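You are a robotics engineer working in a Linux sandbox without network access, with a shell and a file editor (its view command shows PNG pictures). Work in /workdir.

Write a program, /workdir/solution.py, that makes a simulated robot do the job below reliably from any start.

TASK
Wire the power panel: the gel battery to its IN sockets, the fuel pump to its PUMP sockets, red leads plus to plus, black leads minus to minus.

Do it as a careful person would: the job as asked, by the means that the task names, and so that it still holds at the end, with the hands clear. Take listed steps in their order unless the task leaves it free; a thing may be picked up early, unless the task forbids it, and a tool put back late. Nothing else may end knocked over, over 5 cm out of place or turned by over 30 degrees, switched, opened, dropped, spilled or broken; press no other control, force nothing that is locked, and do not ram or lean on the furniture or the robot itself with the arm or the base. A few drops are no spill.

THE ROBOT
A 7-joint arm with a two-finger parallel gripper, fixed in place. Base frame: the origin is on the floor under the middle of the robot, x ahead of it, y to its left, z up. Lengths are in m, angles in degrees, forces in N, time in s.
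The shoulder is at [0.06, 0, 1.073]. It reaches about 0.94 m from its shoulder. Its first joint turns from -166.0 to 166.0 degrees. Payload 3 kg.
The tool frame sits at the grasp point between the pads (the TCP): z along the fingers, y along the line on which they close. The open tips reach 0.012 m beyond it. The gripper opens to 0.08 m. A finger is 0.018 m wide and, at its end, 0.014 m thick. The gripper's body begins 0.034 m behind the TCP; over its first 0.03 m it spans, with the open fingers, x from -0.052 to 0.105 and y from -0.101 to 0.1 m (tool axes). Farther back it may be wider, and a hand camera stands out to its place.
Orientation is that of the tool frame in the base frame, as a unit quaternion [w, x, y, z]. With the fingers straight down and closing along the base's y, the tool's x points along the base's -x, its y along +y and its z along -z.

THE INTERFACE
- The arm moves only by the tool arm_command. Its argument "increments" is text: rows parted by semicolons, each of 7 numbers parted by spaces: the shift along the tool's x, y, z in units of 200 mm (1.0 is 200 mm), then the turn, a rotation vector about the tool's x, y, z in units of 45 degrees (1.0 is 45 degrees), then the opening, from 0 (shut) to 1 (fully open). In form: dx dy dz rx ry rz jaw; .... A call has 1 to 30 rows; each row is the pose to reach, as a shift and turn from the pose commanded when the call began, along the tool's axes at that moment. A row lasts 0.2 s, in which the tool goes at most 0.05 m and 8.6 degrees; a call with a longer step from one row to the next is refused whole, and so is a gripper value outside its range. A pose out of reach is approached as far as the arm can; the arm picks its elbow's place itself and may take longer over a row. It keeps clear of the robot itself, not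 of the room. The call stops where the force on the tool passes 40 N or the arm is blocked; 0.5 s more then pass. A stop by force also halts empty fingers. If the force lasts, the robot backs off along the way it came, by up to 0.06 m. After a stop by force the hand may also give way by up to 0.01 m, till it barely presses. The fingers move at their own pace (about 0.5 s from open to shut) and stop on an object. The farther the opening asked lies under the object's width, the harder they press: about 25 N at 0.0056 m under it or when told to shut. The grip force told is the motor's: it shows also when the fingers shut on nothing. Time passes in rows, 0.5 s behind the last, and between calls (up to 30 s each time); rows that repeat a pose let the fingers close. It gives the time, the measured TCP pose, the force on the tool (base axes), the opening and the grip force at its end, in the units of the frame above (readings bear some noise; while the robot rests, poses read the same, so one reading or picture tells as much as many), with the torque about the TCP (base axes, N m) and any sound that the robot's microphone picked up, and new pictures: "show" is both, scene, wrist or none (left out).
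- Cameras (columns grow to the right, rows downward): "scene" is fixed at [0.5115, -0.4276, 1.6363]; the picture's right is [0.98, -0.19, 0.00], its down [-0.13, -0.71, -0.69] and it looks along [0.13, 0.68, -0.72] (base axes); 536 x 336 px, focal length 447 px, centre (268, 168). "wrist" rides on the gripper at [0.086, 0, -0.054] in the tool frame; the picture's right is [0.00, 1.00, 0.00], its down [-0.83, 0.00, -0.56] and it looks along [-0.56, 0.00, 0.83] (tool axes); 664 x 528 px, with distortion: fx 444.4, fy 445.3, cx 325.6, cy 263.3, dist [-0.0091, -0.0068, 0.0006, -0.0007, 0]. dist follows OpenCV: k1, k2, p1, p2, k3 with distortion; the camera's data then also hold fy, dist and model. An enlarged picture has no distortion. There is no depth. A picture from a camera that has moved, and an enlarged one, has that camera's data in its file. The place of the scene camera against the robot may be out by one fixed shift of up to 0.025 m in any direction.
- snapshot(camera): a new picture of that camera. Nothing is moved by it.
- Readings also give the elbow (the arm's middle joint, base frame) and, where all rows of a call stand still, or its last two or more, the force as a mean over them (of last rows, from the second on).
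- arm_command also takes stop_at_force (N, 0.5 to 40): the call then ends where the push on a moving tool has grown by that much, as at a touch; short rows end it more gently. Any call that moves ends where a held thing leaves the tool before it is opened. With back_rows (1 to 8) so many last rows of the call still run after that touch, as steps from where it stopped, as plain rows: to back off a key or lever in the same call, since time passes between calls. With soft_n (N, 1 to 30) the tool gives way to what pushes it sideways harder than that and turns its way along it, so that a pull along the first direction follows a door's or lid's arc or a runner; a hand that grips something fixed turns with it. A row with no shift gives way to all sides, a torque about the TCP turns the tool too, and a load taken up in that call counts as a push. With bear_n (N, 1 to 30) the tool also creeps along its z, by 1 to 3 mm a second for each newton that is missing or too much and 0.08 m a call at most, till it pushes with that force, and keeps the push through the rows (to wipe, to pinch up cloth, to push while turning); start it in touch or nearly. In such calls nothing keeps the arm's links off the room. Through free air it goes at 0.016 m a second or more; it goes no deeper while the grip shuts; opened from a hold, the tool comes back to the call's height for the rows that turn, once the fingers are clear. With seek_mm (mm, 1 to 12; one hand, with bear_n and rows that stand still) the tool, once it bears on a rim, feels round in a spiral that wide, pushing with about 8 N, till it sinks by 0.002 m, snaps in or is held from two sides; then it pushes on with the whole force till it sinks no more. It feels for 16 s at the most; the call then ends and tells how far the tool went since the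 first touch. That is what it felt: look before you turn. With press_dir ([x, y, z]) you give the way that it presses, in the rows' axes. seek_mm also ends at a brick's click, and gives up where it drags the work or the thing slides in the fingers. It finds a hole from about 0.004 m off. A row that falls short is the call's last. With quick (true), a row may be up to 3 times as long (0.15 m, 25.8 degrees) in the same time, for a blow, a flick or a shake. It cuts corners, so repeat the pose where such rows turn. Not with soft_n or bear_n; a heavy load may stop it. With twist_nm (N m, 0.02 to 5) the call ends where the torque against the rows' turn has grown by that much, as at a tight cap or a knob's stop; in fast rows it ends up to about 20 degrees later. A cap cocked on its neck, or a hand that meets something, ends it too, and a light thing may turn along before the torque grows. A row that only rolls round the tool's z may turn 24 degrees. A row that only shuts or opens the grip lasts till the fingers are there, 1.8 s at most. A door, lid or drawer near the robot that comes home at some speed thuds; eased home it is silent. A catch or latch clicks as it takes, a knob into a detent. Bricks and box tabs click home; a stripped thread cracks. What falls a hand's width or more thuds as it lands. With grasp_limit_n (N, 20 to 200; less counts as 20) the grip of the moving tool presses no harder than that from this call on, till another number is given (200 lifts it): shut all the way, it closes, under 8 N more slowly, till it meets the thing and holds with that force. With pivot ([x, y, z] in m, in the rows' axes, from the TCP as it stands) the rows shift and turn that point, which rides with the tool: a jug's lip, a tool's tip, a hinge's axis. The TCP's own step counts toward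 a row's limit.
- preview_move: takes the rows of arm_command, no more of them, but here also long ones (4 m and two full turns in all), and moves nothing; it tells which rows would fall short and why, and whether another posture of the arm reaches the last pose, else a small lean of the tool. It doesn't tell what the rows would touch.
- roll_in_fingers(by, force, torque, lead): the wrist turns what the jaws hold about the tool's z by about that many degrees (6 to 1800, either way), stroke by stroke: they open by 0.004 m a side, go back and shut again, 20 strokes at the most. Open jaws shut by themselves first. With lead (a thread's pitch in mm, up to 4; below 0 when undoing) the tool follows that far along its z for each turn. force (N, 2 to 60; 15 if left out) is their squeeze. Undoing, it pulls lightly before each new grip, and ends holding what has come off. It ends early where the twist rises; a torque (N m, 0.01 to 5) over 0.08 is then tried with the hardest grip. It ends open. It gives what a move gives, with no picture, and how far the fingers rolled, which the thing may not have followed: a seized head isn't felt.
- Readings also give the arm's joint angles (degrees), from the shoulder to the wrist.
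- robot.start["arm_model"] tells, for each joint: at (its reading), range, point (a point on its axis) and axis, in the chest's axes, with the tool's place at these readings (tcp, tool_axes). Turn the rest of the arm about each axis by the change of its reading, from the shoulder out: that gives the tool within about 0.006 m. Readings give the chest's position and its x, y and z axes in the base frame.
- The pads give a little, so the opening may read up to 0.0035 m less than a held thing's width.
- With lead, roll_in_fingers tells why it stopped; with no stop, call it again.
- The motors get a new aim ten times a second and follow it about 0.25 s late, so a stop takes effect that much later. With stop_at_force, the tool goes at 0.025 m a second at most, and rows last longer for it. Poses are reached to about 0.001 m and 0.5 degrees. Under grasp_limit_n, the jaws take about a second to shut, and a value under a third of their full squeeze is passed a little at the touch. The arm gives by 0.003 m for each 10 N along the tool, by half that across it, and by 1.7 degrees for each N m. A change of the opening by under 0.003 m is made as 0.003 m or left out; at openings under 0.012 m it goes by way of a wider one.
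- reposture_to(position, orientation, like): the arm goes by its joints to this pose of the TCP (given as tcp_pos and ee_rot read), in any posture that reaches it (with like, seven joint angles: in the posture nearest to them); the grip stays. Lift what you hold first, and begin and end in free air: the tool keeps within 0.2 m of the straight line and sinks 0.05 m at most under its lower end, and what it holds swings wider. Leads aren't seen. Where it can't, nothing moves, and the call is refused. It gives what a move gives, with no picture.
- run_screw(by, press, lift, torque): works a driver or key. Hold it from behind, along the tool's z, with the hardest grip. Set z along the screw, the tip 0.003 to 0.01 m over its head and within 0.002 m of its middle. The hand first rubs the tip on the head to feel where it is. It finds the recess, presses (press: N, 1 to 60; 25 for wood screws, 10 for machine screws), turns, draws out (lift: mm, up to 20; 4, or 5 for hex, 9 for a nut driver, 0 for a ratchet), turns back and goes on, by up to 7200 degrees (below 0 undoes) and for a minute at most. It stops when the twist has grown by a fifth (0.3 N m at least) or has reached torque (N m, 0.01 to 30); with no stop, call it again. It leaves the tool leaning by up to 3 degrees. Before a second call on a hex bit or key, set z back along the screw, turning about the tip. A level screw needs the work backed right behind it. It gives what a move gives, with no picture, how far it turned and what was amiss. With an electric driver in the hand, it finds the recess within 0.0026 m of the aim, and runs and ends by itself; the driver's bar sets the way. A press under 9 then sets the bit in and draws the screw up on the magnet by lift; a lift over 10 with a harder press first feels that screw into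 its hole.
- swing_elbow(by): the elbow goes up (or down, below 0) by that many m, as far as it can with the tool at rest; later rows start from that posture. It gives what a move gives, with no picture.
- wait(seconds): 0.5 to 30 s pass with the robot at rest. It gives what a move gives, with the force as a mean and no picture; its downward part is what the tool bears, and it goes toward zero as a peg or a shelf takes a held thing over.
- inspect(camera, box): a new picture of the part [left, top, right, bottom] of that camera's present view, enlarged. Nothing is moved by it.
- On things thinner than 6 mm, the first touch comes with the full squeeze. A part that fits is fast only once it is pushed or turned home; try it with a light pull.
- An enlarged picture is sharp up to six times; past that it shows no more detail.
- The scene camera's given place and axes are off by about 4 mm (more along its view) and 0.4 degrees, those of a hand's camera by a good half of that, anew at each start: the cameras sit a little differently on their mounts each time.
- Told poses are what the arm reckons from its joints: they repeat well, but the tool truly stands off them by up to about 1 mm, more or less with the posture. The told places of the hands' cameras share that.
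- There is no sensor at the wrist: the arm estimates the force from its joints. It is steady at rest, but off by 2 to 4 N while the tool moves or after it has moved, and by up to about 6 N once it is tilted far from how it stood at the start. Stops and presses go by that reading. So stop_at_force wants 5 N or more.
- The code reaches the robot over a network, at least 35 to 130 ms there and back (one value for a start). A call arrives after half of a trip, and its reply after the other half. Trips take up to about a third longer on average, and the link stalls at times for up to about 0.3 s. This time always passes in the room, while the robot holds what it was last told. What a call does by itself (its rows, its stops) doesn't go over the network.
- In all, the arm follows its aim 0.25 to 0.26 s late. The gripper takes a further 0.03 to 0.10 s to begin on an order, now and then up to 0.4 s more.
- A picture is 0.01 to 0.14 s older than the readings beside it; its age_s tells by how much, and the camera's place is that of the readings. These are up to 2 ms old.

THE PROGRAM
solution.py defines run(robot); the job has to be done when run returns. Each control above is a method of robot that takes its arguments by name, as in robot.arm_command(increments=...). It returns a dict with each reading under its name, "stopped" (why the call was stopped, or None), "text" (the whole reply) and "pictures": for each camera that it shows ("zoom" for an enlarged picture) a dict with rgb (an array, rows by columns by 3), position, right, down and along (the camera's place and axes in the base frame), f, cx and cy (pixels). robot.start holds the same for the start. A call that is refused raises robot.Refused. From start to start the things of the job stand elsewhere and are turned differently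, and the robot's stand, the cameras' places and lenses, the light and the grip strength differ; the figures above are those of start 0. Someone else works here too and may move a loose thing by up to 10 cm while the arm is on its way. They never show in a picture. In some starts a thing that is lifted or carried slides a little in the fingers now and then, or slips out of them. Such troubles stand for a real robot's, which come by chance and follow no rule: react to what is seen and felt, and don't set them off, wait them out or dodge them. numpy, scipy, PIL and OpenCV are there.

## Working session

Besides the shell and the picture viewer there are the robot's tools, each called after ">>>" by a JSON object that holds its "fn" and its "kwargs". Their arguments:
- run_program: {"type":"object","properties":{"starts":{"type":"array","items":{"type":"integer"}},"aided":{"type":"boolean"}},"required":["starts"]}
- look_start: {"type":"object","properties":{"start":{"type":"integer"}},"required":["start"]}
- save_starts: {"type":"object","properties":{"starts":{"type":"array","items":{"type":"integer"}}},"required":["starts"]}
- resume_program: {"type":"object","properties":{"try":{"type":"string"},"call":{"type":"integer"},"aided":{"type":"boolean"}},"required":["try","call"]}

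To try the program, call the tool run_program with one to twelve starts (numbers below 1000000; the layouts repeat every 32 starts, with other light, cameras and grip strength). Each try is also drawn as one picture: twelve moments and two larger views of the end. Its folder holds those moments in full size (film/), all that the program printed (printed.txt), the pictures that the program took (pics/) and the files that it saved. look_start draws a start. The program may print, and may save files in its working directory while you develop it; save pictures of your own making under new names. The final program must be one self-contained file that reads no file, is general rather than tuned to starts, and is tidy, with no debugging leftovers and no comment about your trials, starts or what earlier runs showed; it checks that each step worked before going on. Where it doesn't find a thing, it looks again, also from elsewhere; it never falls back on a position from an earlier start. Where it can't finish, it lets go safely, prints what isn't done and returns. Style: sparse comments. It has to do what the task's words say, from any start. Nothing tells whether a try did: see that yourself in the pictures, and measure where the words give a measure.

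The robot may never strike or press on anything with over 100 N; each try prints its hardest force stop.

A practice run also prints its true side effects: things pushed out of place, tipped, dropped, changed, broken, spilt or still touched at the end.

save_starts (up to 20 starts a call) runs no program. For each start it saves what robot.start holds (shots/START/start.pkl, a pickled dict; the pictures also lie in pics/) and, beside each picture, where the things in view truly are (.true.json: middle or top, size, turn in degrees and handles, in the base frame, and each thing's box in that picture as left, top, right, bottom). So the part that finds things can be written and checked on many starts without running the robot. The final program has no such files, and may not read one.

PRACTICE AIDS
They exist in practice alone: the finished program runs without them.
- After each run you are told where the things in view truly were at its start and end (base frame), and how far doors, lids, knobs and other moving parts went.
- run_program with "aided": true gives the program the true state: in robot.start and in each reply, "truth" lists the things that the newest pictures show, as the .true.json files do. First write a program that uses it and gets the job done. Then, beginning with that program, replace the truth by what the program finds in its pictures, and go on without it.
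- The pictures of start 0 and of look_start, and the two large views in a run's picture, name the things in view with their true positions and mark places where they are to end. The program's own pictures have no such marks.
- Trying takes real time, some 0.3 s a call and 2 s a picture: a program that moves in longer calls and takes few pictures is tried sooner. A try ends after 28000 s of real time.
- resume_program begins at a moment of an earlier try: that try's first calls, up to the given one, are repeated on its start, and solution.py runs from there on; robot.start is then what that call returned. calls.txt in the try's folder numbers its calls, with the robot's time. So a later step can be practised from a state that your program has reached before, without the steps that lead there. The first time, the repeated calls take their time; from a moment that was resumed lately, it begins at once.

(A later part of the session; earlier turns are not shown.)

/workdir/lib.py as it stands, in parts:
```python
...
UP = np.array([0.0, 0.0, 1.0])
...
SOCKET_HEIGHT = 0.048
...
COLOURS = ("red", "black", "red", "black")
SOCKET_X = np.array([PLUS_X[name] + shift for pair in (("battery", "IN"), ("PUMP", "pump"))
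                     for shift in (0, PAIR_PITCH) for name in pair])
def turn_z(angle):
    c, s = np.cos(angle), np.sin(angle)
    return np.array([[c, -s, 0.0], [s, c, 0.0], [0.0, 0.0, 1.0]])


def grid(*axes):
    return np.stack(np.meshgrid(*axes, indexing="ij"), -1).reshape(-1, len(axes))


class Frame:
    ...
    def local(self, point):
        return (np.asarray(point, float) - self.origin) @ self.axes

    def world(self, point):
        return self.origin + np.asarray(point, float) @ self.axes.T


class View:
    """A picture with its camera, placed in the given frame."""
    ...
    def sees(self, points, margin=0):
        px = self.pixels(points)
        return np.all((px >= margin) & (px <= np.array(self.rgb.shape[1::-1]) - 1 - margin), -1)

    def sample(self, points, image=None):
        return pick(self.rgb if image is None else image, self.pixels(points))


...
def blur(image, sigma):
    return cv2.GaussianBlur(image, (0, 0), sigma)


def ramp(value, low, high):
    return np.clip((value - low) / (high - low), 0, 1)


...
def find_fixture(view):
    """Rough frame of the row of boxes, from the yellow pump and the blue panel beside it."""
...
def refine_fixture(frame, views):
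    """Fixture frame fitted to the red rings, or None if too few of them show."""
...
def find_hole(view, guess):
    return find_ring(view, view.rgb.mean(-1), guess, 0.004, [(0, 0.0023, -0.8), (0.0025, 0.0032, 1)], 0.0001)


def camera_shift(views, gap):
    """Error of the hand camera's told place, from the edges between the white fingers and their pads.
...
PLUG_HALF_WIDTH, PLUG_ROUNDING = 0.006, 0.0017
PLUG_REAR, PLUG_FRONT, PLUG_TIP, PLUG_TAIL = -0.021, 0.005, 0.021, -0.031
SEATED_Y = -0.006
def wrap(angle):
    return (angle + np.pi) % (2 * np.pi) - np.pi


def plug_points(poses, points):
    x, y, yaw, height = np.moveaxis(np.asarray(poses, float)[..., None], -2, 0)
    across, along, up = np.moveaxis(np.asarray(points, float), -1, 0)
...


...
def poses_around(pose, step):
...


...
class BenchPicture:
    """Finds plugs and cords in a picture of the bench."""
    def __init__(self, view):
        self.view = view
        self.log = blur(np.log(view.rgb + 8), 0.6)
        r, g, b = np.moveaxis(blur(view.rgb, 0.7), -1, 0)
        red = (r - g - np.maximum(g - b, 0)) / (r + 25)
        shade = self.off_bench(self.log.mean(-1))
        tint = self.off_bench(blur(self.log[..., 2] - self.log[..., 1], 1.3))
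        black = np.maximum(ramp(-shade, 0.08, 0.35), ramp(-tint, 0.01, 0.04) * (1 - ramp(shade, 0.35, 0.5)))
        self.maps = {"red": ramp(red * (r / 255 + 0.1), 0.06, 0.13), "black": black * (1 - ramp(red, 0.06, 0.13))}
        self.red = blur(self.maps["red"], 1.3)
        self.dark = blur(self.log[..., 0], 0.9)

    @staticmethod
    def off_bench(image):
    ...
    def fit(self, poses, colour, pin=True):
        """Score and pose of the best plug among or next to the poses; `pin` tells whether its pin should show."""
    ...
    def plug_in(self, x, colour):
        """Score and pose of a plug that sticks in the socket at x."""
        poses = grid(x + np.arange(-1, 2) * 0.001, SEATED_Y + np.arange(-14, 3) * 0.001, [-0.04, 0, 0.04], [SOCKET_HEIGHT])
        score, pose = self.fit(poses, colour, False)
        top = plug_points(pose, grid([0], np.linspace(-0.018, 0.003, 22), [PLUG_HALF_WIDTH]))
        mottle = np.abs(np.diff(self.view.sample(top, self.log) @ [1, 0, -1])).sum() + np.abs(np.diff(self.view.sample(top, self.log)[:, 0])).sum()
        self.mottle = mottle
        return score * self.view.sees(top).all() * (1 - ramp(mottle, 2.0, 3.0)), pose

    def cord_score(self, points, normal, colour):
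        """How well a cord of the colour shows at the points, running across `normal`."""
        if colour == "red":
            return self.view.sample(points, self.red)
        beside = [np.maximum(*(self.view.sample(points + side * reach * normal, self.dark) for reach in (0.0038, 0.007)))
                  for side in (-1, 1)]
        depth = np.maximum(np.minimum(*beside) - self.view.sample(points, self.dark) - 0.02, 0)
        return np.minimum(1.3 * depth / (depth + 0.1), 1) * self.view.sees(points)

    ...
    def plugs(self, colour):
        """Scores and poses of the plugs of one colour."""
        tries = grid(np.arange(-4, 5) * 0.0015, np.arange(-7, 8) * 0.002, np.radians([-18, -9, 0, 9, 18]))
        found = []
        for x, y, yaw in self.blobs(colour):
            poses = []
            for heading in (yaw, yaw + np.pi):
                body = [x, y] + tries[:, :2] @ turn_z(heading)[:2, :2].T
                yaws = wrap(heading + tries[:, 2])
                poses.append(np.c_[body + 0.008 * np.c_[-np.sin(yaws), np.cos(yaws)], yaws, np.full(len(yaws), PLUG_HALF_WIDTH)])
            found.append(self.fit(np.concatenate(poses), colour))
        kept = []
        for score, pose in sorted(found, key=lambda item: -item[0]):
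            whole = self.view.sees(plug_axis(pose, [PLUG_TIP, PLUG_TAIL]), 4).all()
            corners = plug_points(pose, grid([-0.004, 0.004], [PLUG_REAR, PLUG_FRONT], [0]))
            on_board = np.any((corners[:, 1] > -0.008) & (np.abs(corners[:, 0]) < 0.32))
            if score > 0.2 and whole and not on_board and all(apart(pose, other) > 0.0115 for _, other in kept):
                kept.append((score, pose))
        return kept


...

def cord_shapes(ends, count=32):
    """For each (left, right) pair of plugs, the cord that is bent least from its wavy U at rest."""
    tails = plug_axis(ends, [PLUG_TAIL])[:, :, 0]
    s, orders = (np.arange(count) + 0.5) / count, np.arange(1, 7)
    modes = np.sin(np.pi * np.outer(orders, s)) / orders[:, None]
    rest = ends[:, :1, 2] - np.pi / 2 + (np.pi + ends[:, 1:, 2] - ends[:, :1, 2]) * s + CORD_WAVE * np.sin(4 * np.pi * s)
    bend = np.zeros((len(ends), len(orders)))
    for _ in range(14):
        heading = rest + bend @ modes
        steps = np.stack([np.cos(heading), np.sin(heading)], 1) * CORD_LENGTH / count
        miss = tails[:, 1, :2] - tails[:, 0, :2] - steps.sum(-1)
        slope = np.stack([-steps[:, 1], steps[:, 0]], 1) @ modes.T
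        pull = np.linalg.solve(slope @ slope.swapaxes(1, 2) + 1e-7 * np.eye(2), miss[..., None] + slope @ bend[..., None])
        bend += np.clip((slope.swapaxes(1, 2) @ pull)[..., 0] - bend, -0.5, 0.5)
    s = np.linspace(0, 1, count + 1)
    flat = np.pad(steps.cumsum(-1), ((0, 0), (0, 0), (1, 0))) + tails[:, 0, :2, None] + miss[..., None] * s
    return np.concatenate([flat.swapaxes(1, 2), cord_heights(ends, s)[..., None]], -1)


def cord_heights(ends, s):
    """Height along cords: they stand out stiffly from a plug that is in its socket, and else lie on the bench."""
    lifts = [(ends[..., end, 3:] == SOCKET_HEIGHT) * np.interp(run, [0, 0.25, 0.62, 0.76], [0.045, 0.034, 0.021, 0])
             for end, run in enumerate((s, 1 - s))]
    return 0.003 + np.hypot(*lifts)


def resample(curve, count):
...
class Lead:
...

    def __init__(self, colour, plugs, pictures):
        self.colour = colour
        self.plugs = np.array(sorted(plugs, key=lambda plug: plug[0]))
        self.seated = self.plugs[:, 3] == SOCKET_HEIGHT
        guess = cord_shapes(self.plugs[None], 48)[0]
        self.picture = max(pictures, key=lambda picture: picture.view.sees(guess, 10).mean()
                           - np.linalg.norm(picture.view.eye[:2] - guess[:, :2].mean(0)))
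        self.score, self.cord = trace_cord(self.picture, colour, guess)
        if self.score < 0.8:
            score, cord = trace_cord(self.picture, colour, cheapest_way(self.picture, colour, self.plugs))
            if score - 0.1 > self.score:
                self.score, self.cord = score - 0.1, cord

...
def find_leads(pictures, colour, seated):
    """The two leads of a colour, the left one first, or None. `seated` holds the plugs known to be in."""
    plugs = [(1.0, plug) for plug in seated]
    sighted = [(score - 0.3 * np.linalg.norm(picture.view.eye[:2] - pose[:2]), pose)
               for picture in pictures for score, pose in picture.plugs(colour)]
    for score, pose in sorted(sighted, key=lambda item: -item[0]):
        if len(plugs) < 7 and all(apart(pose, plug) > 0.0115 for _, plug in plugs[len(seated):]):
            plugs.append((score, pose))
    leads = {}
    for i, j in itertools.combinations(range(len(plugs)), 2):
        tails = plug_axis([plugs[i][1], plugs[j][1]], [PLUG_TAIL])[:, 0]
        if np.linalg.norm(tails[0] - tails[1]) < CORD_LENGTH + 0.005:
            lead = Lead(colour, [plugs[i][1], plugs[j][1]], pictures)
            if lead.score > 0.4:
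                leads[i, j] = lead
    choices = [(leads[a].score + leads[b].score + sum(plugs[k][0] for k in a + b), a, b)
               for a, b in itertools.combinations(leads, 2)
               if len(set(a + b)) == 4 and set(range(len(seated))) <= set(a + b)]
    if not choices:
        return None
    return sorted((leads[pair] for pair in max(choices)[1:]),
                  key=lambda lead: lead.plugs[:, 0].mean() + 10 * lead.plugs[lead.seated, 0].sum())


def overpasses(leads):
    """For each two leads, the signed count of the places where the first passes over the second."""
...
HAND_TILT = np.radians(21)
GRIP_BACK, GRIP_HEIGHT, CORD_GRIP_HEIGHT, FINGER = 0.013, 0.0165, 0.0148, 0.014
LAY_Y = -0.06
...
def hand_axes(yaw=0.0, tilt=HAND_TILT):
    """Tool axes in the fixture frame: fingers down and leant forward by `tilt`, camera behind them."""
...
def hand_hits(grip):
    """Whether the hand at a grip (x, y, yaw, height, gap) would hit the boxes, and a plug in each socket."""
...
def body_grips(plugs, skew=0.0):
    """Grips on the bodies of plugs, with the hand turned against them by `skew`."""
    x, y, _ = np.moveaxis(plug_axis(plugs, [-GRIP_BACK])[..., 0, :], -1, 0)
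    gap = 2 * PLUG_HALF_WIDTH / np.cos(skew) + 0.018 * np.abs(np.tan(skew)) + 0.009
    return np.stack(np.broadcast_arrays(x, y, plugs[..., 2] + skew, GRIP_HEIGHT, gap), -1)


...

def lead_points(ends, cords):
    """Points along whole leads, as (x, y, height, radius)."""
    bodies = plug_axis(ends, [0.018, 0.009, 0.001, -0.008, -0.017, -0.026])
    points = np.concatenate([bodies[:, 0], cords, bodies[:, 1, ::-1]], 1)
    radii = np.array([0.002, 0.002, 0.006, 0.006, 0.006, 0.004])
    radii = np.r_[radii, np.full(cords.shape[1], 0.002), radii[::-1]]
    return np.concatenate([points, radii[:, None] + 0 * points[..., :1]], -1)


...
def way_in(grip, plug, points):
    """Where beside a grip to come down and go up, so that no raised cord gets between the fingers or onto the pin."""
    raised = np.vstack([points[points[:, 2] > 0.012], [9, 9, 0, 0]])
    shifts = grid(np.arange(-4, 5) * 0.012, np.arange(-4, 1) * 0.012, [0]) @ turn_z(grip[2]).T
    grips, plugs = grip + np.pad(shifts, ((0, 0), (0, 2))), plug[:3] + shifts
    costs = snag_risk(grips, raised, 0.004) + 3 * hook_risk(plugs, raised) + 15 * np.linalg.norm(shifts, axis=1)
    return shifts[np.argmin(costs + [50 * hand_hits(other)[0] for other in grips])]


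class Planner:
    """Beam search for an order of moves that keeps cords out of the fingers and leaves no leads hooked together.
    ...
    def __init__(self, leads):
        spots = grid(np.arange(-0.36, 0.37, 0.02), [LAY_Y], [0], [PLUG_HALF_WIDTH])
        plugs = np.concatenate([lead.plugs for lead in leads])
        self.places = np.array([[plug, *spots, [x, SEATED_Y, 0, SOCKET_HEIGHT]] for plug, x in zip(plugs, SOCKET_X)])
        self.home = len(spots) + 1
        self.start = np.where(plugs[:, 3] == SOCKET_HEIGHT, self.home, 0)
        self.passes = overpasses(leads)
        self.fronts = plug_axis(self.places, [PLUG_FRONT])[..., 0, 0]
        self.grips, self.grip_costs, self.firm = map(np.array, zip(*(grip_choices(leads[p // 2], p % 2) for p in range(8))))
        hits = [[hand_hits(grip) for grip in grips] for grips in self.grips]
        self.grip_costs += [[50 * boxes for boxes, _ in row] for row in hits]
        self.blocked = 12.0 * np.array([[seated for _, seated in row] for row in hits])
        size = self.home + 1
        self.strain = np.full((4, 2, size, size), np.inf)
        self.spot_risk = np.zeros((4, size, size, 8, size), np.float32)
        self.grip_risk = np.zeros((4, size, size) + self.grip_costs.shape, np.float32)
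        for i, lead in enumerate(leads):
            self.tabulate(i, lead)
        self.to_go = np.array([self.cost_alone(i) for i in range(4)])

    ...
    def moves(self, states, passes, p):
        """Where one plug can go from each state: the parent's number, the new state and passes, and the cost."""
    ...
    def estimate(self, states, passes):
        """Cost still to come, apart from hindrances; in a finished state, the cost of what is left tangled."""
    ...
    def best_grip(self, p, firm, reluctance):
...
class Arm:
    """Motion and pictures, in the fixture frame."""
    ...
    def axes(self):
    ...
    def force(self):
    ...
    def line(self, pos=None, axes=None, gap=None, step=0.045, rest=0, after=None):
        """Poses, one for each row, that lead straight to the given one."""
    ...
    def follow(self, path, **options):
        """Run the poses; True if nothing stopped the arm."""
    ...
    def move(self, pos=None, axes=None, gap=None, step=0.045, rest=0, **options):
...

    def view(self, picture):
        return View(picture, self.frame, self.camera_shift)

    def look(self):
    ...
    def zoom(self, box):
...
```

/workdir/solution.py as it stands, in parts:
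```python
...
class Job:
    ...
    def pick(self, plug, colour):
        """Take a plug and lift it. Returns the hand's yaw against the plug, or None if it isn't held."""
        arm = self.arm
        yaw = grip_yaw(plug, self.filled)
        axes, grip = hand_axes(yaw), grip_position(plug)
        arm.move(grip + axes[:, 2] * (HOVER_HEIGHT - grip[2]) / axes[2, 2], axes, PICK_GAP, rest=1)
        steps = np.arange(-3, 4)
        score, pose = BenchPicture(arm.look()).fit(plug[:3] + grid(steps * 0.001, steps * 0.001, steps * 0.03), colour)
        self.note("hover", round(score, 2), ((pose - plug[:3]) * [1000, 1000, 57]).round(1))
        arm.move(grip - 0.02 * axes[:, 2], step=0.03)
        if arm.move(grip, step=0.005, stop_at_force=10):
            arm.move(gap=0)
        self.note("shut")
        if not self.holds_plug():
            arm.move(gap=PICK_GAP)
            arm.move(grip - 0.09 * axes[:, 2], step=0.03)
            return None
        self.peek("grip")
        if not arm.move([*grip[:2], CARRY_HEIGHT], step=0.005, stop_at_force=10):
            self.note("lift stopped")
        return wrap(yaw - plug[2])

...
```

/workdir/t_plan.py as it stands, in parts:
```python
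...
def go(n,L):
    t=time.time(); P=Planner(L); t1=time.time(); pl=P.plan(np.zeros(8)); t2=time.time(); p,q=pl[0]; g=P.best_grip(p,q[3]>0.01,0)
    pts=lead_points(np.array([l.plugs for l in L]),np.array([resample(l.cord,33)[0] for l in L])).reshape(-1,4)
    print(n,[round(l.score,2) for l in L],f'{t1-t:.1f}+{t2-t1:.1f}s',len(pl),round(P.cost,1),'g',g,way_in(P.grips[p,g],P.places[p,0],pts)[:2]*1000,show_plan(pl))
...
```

```bash
cd /workdir && python3 - <<'EOF'
p='src/e_plug.py'; s=open(p).read()
a=s.index('        mottle = '); b=s.index('    def cord_score')
s=s[:a]+'''        mottle = np.abs(np.diff(self.view.sample(top, self.log) @ [[1, 1], [0, 0], [0, -1]], axis=0)).sum()
        return score * self.view.sees(top).all() * (1 - ramp(mottle, 1.8, 2.4)), pose

'''+s[b:]
s=s.replace('''        self.dark = blur(self.log[..., 0], 0.9)
''','''        self.dark = blur(self.log[..., 0], 0.9)
        self.found = {}
''')
s=s.replace('''        """Scores and poses of the plugs of one colour."""
''','''        """Scores and poses of the loose plugs of one colour."""
        if colour in self.found:
            return self.found[colour]
''').replace("        kept = []\n","        kept = self.found[colour] = []\n")
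open(p,'w').write(s)

p='src/f_lead.py'; s=open(p).read()
s=s.replace('''        self.plugs = np.array(sorted(plugs, key=lambda plug: plug[0]))
''','''        self.plugs = np.array(sorted(plugs, key=lambda plug: socket_of(plug) % 2 - 0.5 if is_in(plug) else plug[0]))
''').replace("self.seated = self.plugs[:, 3] == SOCKET_HEIGHT","self.seated = is_in(self.plugs)")
s=s.replace('''def cord_shapes(''','''def is_in(plugs):
    return plugs[..., 3] == SOCKET_HEIGHT


def socket_of(plug):
    return np.abs(SOCKET_X - plug[0]).argmin()


def cord_shapes(''')
s=s.replace("(ends[..., end, 3:] == SOCKET_HEIGHT) *","is_in(ends[..., end, None, :]) *")
s=s.replace('''`seated` holds the plugs known to be in."""
    plugs = [(1.0, plug) for plug in seated]''','''`seated`: scores and poses of plugs in sockets."""
    plugs = list(seated)''')
s=s.replace("if len(plugs) < 7 and","if len(plugs) < 7 + len(seated) // 2 and")
s=s.replace('''               for a, b in itertools.combinations(leads, 2)
               if len(set(a + b)) == 4 and set(range(len(seated))) <= set(a + b)]''','''               for a, b in itertools.combinations(leads, 2) if len(set(a + b)) == 4]''')
open(p,'w').write(s)

p='src/g_plan.py'; s=open(p).read()
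s=s.replace("= 0.013, 0.0165, 0.0148, 0.014","= 0.0145, 0.0165, 0.0145, 0.014")
s=s.replace("gap = 2 * PLUG_HALF_WIDTH / np.cos(skew) + 0.018 * np.abs(np.tan(skew)) + 0.009","gap = 2 * PLUG_HALF_WIDTH / np.cos(skew) + 0.018 * np.abs(np.tan(skew)) + 0.01")
s=s.replace("np.where(plugs[:, 3] == SOCKET_HEIGHT, self.home, 0)","np.where(is_in(plugs), self.home, 0)")
s=s.replace('''        self.passes = overpasses(leads)
''','''        self.passes = overpasses(leads)
        self.points = lead_points(plugs.reshape(4, 2, 4), np.array([resample(lead.cord, 33)[0] for lead in leads]))
''')
s=s.replace("plugs = grip + np.pad(shifts, ((0, 0), (0, 2))), plug[:3] + shifts","plugs = grip + np.pad(shifts, ((0, 0), (0, 2))), plug[:3] + shifts")
s+='''
    def spare_spot(self, p):
        """The best spot for a plug that has to be laid down."""
        _, states, passes, costs = self.moves(self.start[None], self.passes[None], p)
        costs = costs + self.estimate(states, passes) + 999 * (states[:, p] == self.home)
        return self.places[p, states[costs.argmin(), p]]
'''
s=s.replace('''def lead_points(''','''def laying_grip(grip, plug, spot):
    """Where a grip has to go to bring its plug to a spot, or as near to that as the hand can."""
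    if grip[3] == GRIP_HEIGHT and abs(wrap(grip[2] - plug[2])) < 0.5:
        return body_grips(spot)
    yaw = np.clip(wrap(grip[2] + spot[2] - plug[2]), -1.4, 1.4)
    grip = np.r_[spot[:2] + turn_z(yaw - grip[2])[:2, :2] @ (grip[:2] - plug[:2]), yaw, grip[3:]]
    while hand_hits(grip)[0] or hand_hits(grip)[1].any():
        grip[1] -= 0.005
    return grip


def lead_points(''')
open(p,'w').write(s)

p='src/m_arm.py'; s=open(p).read()
s=s.replace('''    def view(self, picture):''','''    def through(self, points, axes=None, step=0.03, **options):
        path = []
        for point in points:
            path = self.line(point, axes, step=step, after=path)
        return self.follow(path, **options)

    def view(self, picture):''')
open(p,'w').write(s)
EOF
cat > src/n_job.py <<'EOF'


OPEN_GAP, RELEASE_GAP = 0.08, 0.021
HOVER_HEIGHT, CARRY_HEIGHT, SLIDE_LIFT = 0.1, 0.086, 0.012
OFF_SOCKET = np.array([0, -0.025, 0.055])
GENTLY = {"step": 0.005, "stop_at_force": 12}
SURVEYS = (((-0.23, 0.0, 0.235), -0.11, 0.26), ((-0.34, -0.12, 0.12, 0.34), -0.14, 0.22), ((-0.2, 0.0, 0.2), -0.08, 0.32))
MOST_MOVES = 60


def way_down(grip, shift):
    """The TCP's way to a grip: hovering, low beside it, just over it, at it."""
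    pos, fingers = grip[[0, 1, 3]], hand_axes(grip[2])[:, 2]
    rise = fingers / fingers[2]
    return [pos + shift + (HOVER_HEIGHT - pos[2]) * rise, pos + shift + SLIDE_LIFT * rise, pos + SLIDE_LIFT * rise, pos]


class Job:
    def __init__(self, robot):
        self.robot, self.arm = robot, Arm(robot)
        self.sockets = grid(SOCKET_X, [0], [SOCKET_HEIGHT])
        self.snapped = np.zeros(8, bool)
        self.tried = []

    def find_boxes(self):
        """Set the frame roughly: from the scene camera, else from elsewhere with the arm out of the way."""
        arm = self.arm
        frame, _ = find_fixture(View(self.robot.start["pictures"]["scene"]))
        for heading in np.radians([0, 35, -35, 70, -70]):
            if frame is None:
                arm.move(turn_z(heading) @ [0.42, 0, 1.28], hand_axes(heading - np.pi / 2, 0), rest=1)
                views = View(self.robot.snapshot(camera="scene")["pictures"]["scene"]), arm.look()
                frame, _ = max(map(find_fixture, views), key=lambda found: found[1])
        arm.frame = frame or arm.frame
        return frame is not None

    def find_sockets(self):
        arm = self.arm
        pictures, in_hand, frame = [], [], None
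        for x, y in ((-0.15, -0.11), (0.15, -0.11), (0, -0.18), (-0.2, -0.16), (0.2, -0.16)):
            if frame is None:
                arm.move([x, y, 0.21], hand_axes(0, 0), OPEN_GAP, rest=1)
                pictures.append(arm.look().picture)
                in_hand.append(View(pictures[-1], Frame(arm.frame.world(arm.pos), arm.frame.axes @ arm.axes)))
            if frame is None and len(pictures) > 1:
                arm.camera_shift = camera_shift(in_hand, OPEN_GAP)
                frame = refine_fixture(arm.frame, [arm.view(picture) for picture in pictures])
        if frame is None:
            return False
        arm.frame = frame
        for pair in ([5, 7], [4, 6], [1, 3], [0, 2]):
            arm.move([self.sockets[pair, 0].mean(), -0.045, 0.075], hand_axes(), rest=1)
            view = arm.look()
            for p in pair:
                hole = find_hole(view, self.sockets[p])
                if hole is not None:
                    self.sockets[p] = hole
        return True

    def seated_plugs(self, pictures, colour):
        """Scores and poses of the plugs that may be in sockets."""
        found = []
        for p in np.flatnonzero(np.repeat(COLOURS, 2) == colour):
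            x = self.sockets[p, 0]
            score, pose = min(pictures, key=lambda picture: abs(picture.view.eye[0] - x)).plug_in(x, colour)
            if score > 0.3 or self.snapped[p]:
                found.append((score + 0.2, np.array([x, pose[1] if score > 0.3 else SEATED_Y, 0, SOCKET_HEIGHT])))
        return found

    def survey(self):
        """The four leads as they lie now, or None."""
        arm, pictures, leads = self.arm, [], None
        for stations, y, height in SURVEYS:
            for x in stations if arm.pos[0] < 0 else stations[::-1]:
                arm.move([x, y, height], hand_axes(0, np.radians(-20)), OPEN_GAP, rest=1)
                pictures.append(BenchPicture(arm.look()))
            red, black = (find_leads(pictures, colour, self.seated_plugs(pictures[:3], colour)) for colour in ("red", "black"))
            if red and black:
                leads = [red[0], black[0], red[1], black[1]]
                if min(lead.score for lead in leads) > 0.65:
                    break
        return leads

    def holds_plug(self):
        return 0.0095 < self.arm.reply["opening"] < 0.0135

    def holds_something(self):
        return self.arm.reply["opening"] > 0.001

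    def grasp(self, grip, shift):
        """Come down from hovering and shut the fingers. False if they met something on the way."""
        arm, way = self.arm, way_down(grip, shift)
        arm.move(way[1] + 0.1 * (way[0] - way[1]), step=0.03)
        arm.through(way[1:], **GENTLY)
        self.note("down")
        if np.linalg.norm(arm.pos - way[-1]) > 0.004:
            return False
        arm.move(gap=0)
        self.note("shut")
        return True

    def let_go(self, grip, shift):
        self.arm.move(gap=grip[4])
        way = way_down(grip, shift)
        self.arm.through(np.array(way[2::-1]) + self.arm.pos - way[-1])

    def lift(self, shift):
        low = self.arm.pos + SLIDE_LIFT * UP
        return self.arm.through([low, low + shift, [*(low + shift)[:2], CARRY_HEIGHT]], **GENTLY)

    def lay(self, grip, shift):
        """Carry the held plug over to a grip and let it go there. False if it was held back on the way."""
        arm, pos = self.arm, grip[[0, 1, 3]]
        if not arm.move([*(pos + shift)[:2], arm.pos[2]], hand_axes(grip[2]), **GENTLY):
            return False
        low = pos + SLIDE_LIFT * UP
        arm.through([low + shift, low, pos + 0.001 * UP], **GENTLY)
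        self.note("laid")
        self.let_go(grip, shift)
        return True

    def lay_down_here(self):
        """Lower whatever is still held, open the fingers and rise."""
        arm = self.arm
        if self.holds_something():
            arm.move([arm.pos[0], min(arm.pos[1], LAY_Y), arm.pos[2]], **GENTLY)
            arm.move([*arm.pos[:2], GRIP_HEIGHT + 0.001], **GENTLY)
        arm.move(gap=RELEASE_GAP)
        arm.move([*arm.pos[:2], HOVER_HEIGHT], step=0.03)

    def bring_to_socket(self, p, above_axis):
        """Carry the held plug, whose axis lies `above_axis` under the TCP, to just before its socket."""
        ready = self.sockets[p] + [0, -PLUG_TIP - GRIP_BACK - 0.006, above_axis]
        before = ready - [0, 0.012, 0]
        return (self.arm.through([[*before[:2], CARRY_HEIGHT], (before + ready) / 2 + 0.004 * UP], hand_axes(), **GENTLY)
                and self.arm.move(ready, hand_axes(), step=0.005, rest=1))

    def press_home(self, p):
        """Push the held plug in until it snaps and let it go; else draw it out again. True if it snapped."""
        arm, start = self.arm, self.arm.pos
        self.note("ready")
        self.peek("ready")
        for options in ({"rest": 2, "bear_n": 25, "seek_mm": 4}, {"rest": 7, "bear_n": 30}):
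            arm.move(press_dir=list(arm.axes[1]), **options)
            self.note("press")
            self.snapped[p] = "snap" in arm.reply["text"].partition("heard")[2]
            if self.snapped[p] or not self.holds_plug():
                break
        if self.snapped[p]:
            arm.move(gap=RELEASE_GAP)
            arm.move(arm.pos + OFF_SOCKET, step=0.03)
        else:
            self.peek("failed")
            arm.through([[start[0], LAY_Y + 0.008, start[2]], [start[0], LAY_Y, CARRY_HEIGHT]], step=0.008)
        return self.snapped[p]

    def reseat(self, p, plug):
        """Push home a plug that sticks loosely in its socket."""
        arm = self.arm
        pos = plug_points(plug, [[0, -GRIP_BACK, GRIP_HEIGHT - PLUG_HALF_WIDTH]])[0]
        arm.move(pos + OFF_SOCKET, hand_axes(), RELEASE_GAP)
        if not arm.move(pos, **GENTLY):
            arm.move(pos + OFF_SOCKET, step=0.03)
            return
        arm.move(gap=0)
        if not (self.holds_plug() and self.press_home(p)):
            self.lay_down_here()

    def earlier_grips(self, p, plug):
        """The grips that were tried before on a plug at this same place."""
        return [choice for kind, place, choice in self.tried if kind == p % 4 and np.linalg.norm(place - plug[:2]) < 0.012]

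    def move_plug(self, planner, p, goal):
        """Move a loose plug to a spot or into its socket, as far as that goes without force."""
        arm, plug = self.arm, planner.places[p, 0]
        earlier = self.earlier_grips(p, plug)
        choice = planner.best_grip(p, is_in(goal), 0.6 * np.bincount(earlier, minlength=planner.grips.shape[1]))
        self.tried.append((p % 4, plug[:2], choice))
        grip = planner.grips[p, choice].copy()
        shift = way_in(grip, plug, planner.points.reshape(-1, 4))
        arm.move(way_down(grip, shift)[0], hand_axes(grip[2]), grip[4], rest=1)
        score, seen = BenchPicture(arm.look()).fit(poses_around(plug, 0.001), COLOURS[p // 2], False)
        self.note("hover", choice, shift[:2] * 1000, f"{score:.2f}", (seen - plug)[:3] * [1000, 1000, 57])
        if score > 0.3:
            grip[:2] += 0.6 * (seen - plug)[:2]
        elif not earlier:
            return
        on_body = grip[3] == GRIP_HEIGHT
        if not (self.grasp(grip, shift) and (self.holds_plug() if on_body else self.holds_something())):
            self.let_go(grip, shift)
            return
        self.peek("grip")
        above_axis = arm.pos[2] - PLUG_HALF_WIDTH
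        free = self.lift(shift)
        if free and is_in(goal):
            free = self.bring_to_socket(p, above_axis)
            if free and self.press_home(p):
                return
            goal = planner.spare_spot(p)
        if free and self.holds_something():
            there = laying_grip(grip, plug, goal)
            if self.lay(there, way_in(there, goal, np.delete(planner.points, p // 2, 0).reshape(-1, 4))):
                return
        if not (self.holds_something() and self.lay(grip, shift)):
            self.lay_down_here()

    def run(self):
        """Do the job. Returns what kept it from being done, or None."""
        if not (self.find_boxes() and self.find_sockets()):
            return "the battery, panel and pump weren't found"
        for _ in range(MOST_MOVES):
            leads = self.survey()
            self.seen(leads)
            if leads is None:
                return "the four leads weren't all found"
            plugs = np.concatenate([lead.plugs for lead in leads])
            self.snapped &= is_in(plugs) & (plugs[:, 1] > SEATED_Y - 0.003)
            if self.snapped.all():
                return None
            unsure = np.flatnonzero(is_in(plugs) & ~self.snapped)
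            if len(unsure):
                self.reseat(unsure[0], plugs[unsure[0]])
                continue
            planner = Planner(leads)
            plan = planner.plan(np.array([1.2 * max(len(self.earlier_grips(p, plugs[p])) - 1, 0) for p in range(8)]))
            self.planned(plan)
            if not plan:
                return "no way was found to move the leads"
            self.move_plug(planner, *plan[0])
        return "the plugs couldn't be got in"
EOF
cat > devrun.py <<'EOF'


import pickle,re,os
np.set_printoptions(precision=1,suppress=True,linewidth=200)
MOST_MOVES=24
class DevJob(Job):
    def __init__(self,robot):
        super().__init__(robot); self.k=0; self.log=open('log.txt','w'); self.D={'pics':[]}; self.calls=0; self.truth=None; self.odd=[]
        for name in ('snapshot','inspect','arm_command'):
            def wrapd(f,name=name):
                def g(**kw):
                    r=f(**kw); self.calls+=1
                    for n,pic in r['pictures'].items():
                        self.D['pics'].append(dict(pic=pic,truth=r.get('truth'),call=self.calls,pos=self.arm.pos,axes=self.arm.axes,opening=self.arm.reply['opening'],tag=''))
                    if name=='arm_command' and r['stopped'] and not kw.get('seek_mm'):
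                        self.say('  STOP',self.calls,self.arm.frame.local(r['tcp_pos'])*1000,np.array(r['contact_force'])@self.arm.frame.axes,f'o{r["opening"]*1000:.1f}',r['stopped'][:110]); self.odd.append(f'{self.k-1}stop')
                    if name=='arm_command' and 'heard' in r['text'] and not kw.get('bear_n'): self.say('  HEARD',self.calls,re.findall('heard.*',r['text']))
                    if kw.get('seek_mm') and self.k==1: self.say('  KEYS',list(r),r['stopped'])
                    return r
                return g
            setattr(robot,name,wrapd(getattr(robot,name)))
    def say(self,*a): print(*a,file=self.log,flush=True)
    def note(self,n,*a):
        r=self.arm.reply
        self.say(f'  {n} c{self.calls} t{r["time"]:.0f}',self.arm.pos*1000,'F',self.arm.force.round(0),f'o{r["opening"]*1000:.1f}',*a,*re.findall('heard: .*',r['text']),re.sub(r'stopped in row \d+: ','',r['stopped'] or '')[:28])
    def peek(self,tag):
        if tag=='failed': self.odd.append(f'{self.k-1}nosnap')
        self.arm.zoom([242,370,408,502]); self.D['pics'][-1]['tag']=tag
    def flush(self):
        self.D.update(frame=(self.arm.frame.origin,self.arm.frame.axes),shift=self.arm.camera_shift,sockets=self.sockets,filled=self.snapped.copy())
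        pickle.dump(self.D,open(f'step{self.k:02d}.pkl','wb')); self.D={'pics':[]}; self.k+=1
    def seen(self,leads):
        if self.k==0: self.say('sockets',((self.sockets-grid(SOCKET_X.ravel(),[0],[SOCKET_HEIGHT]))[:,[0,2]]*1000).ravel())
        self.D['leads']=leads and [dict(plugs=l.plugs,cord=l.cord,score=l.score) for l in leads]
        if leads:
            o=overpasses(leads)
            self.say(f'STEP {self.k} c{self.calls}',' | '.join(' '.join(f'in{q[1]*1000:.0f}' if q[3]>0.01 else f'{q[0]*1000:.0f},{q[1]*1000:.0f},{np.degrees(q[2]):.0f}' for q in l.plugs)+f' ({l.score:.2f})' for l in leads),{f'{i}/{j}':int(o[i,j]) for i,j in np.argwhere(o)})
        else: self.say(f'STEP {self.k} c{self.calls} NOT FOUND')
        self.flush()
    def planned(self,plan):
        if self.k==1: self.odd.append(f'plan{len(plan)}')
        self.say(' plan',' '.join(f"{'rb'[p//2%2]}{p//2}{'LR'[p%2]}"+('!' if q[3]>0.01 else f"@{q[0]*100:.0f}") for p,q in plan))
def run(robot):
    job=DevJob(robot); why='crash'
    try: why=job.run()
    finally: job.flush(); print(why,job.snapped.astype(int),'moves',job.k-2,*job.odd)
EOF
./mk.sh && cat lib.py devrun.py > solution.py
sed -i "s/^def seated_of.*/def seated_of(D,colour): return [(0.8,np.array([D['sockets'][p,0],SEATED_Y,0,SOCKET_HEIGHT])) for p in np.flatnonzero(D['filled']) if COLOURS[p\/\/2]==colour]/" dev.py
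sed -i 's/; g=P.best_grip/; P.spare_spot(p); g=P.best_grip/' t_plan.py; python3 t_plan.py | cut -c1-220
```

```text
('start7', 5) [1.0, 0.81, 1.0, 0.92] 0.2+0.1s 4 7.5 g 0 [0. 0.] b3R! b3L! r0L! b1R!
('start7', 8) [1.0, 0.83, 1.0, 0.84] 0.2+0.0s 3 5.4 g 1 [-11.449  -3.596] r0L! b3L! b1R!
('start7', 9) [1.0, 0.82, 0.9, 0.84] 0.2+0.0s 3 5.7 g 0 [  8.71  -22.364] b3L! r0L! b1R!
('start3', 3) [1.0, 0.92, 0.99, 0.98] 0.2+0.6s 12 22.7 g 13 [0. 0.] b1L@-14 r2L@-4 r2R@12 r2L! b1R! r2R! r0L@-26 b1L! r0R! r0L! b3R! b3L!
('start3', 8) [1.0, 0.96, 1.0, 0.97] 0.2+0.5s 10 16.0 g 0 [0. 0.] r2R@14 b1R@4 r2L! r2R! b1R! b1L! r0R! b3R! b3L! r0L!
('start0', 14) [1.0, 0.87, 0.97, 0.84] 0.2+0.0s 2 2.6 g 2 [0. 0.] b1R! r0L!
('start0', 20) [1.0, 0.89, 0.97, 0.84] 0.2+0.0s 2 2.7 g 1 [-11.403  -3.739] r0L! b1R!
0 [1.0, 0.97, 0.99, 0.97] 0.2+0.7s 13 18.4 g 4 [0. 0.] b1R@-10 r2L@2 b1R! r2R@18 b3R@28 b3L! b1L! r2L! r0L@-26 r0R! r2R! b3R! r0L!
2 [0.99, 0.99, 0.99, 0.99] 0.2+0.5s 11 13.6 g 0 [0. 0.] r0L@-24 r0R! b1R! b1L! b3R@28 r2L! r2R@18 r0L! b3L! r2R! b3R!
3 [1.0, 0.94, 0.98, 0.98] 0.2+1.1s 20 29.1 g 0 [0. 0.] r0L@-28 r0R@-14 b3R! b1R@6 r2R@18 r0L! r2L@12 b1R@2 r0R! r2R@20 r2L@8 b1R@14 r2R! r2L@20 b1R@4 b1L@-12 b1R! r2L! b3L! b1L!
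4 [1.0, 0.97, 1.0, 0.98] 0.2+0.5s 11 13.6 g 0 [0. 0.] r0L@-28 r0R@-12 b1L! r0L! b3L@22 r0R! b3R! b3L! r2L! b1R! r2R!
5 [0.99, 0.96, 0.99, 0.99] 0.2+0.7s 12 15.9 g 0 [0. 0.] r2R@10 r2L@4 r2R@18 b1R! r0L! r0R! b3R@28 b3L! r2L! b1L! r2R! b3R!
7 [1.0, 0.91, 1.0, 0.93] 0.2+0.4s 8 9.8 g 0 [0. 0.] r0R! b1L! r0L! b1R! r2L! r2R! b3R! b3L!
8 [0.99, 0.91, 1.0, 0.98] 0.2+0.5s 11 13.1 g 0 [0. 0.] r2L@2 b1R! r2R@16 b1L! b3R@28 b3L! r2L! r2R! b3R! r0L! r0R!
9 [0.99, 0.95, 0.99, 0.99] 0.2+0.5s 12 14.0 g 0 [0. 0.] b1R! r0L@-24 b1L! r2L@8 r2R! b3R@34 b3L@18 b3R! b3L! r2L! r0R! r0L!
11 [0.99, 0.94, 0.98, 0.98] 0.2+0.6s 11 18.7 g 0 [0. 0.] b1R@4 r2L! r2R! r0R@-18 b1L@-12 r0L! r0R! b1R! b3R! b3L! b1L!
12 [1.0, 0.99, 1.0, 0.97] 0.2+0.4s 9 12.6 g 0 [0. 0.] b1R! r0R@-16 b3R! r2L! b1L! r2R! r0L! b3L! r0R!
13 [0.99, 0.96, 0.99, 0.98] 0.2+0.5s 9 12.7 g 0 [0. 0.] r2L! r2R! b1R! r0L@-24 b1L! r0R! r0L! b3R! b3L!
14 [0.99, 0.98, 0.91, 0.96] 0.2+0.5s 11 13.9 g 2 [0. 0.] b1L@-4 b3L! r0R! b1R@2 b1L@-14 r2L! b1R! b1L! r0L! r2R! b3R!
```

```bash
cd /workdir && df -h . | tail -1; du -sh runs
```

```text
/dev/vda        252G  2.7G   79G   4% /
1.2G	runs
```

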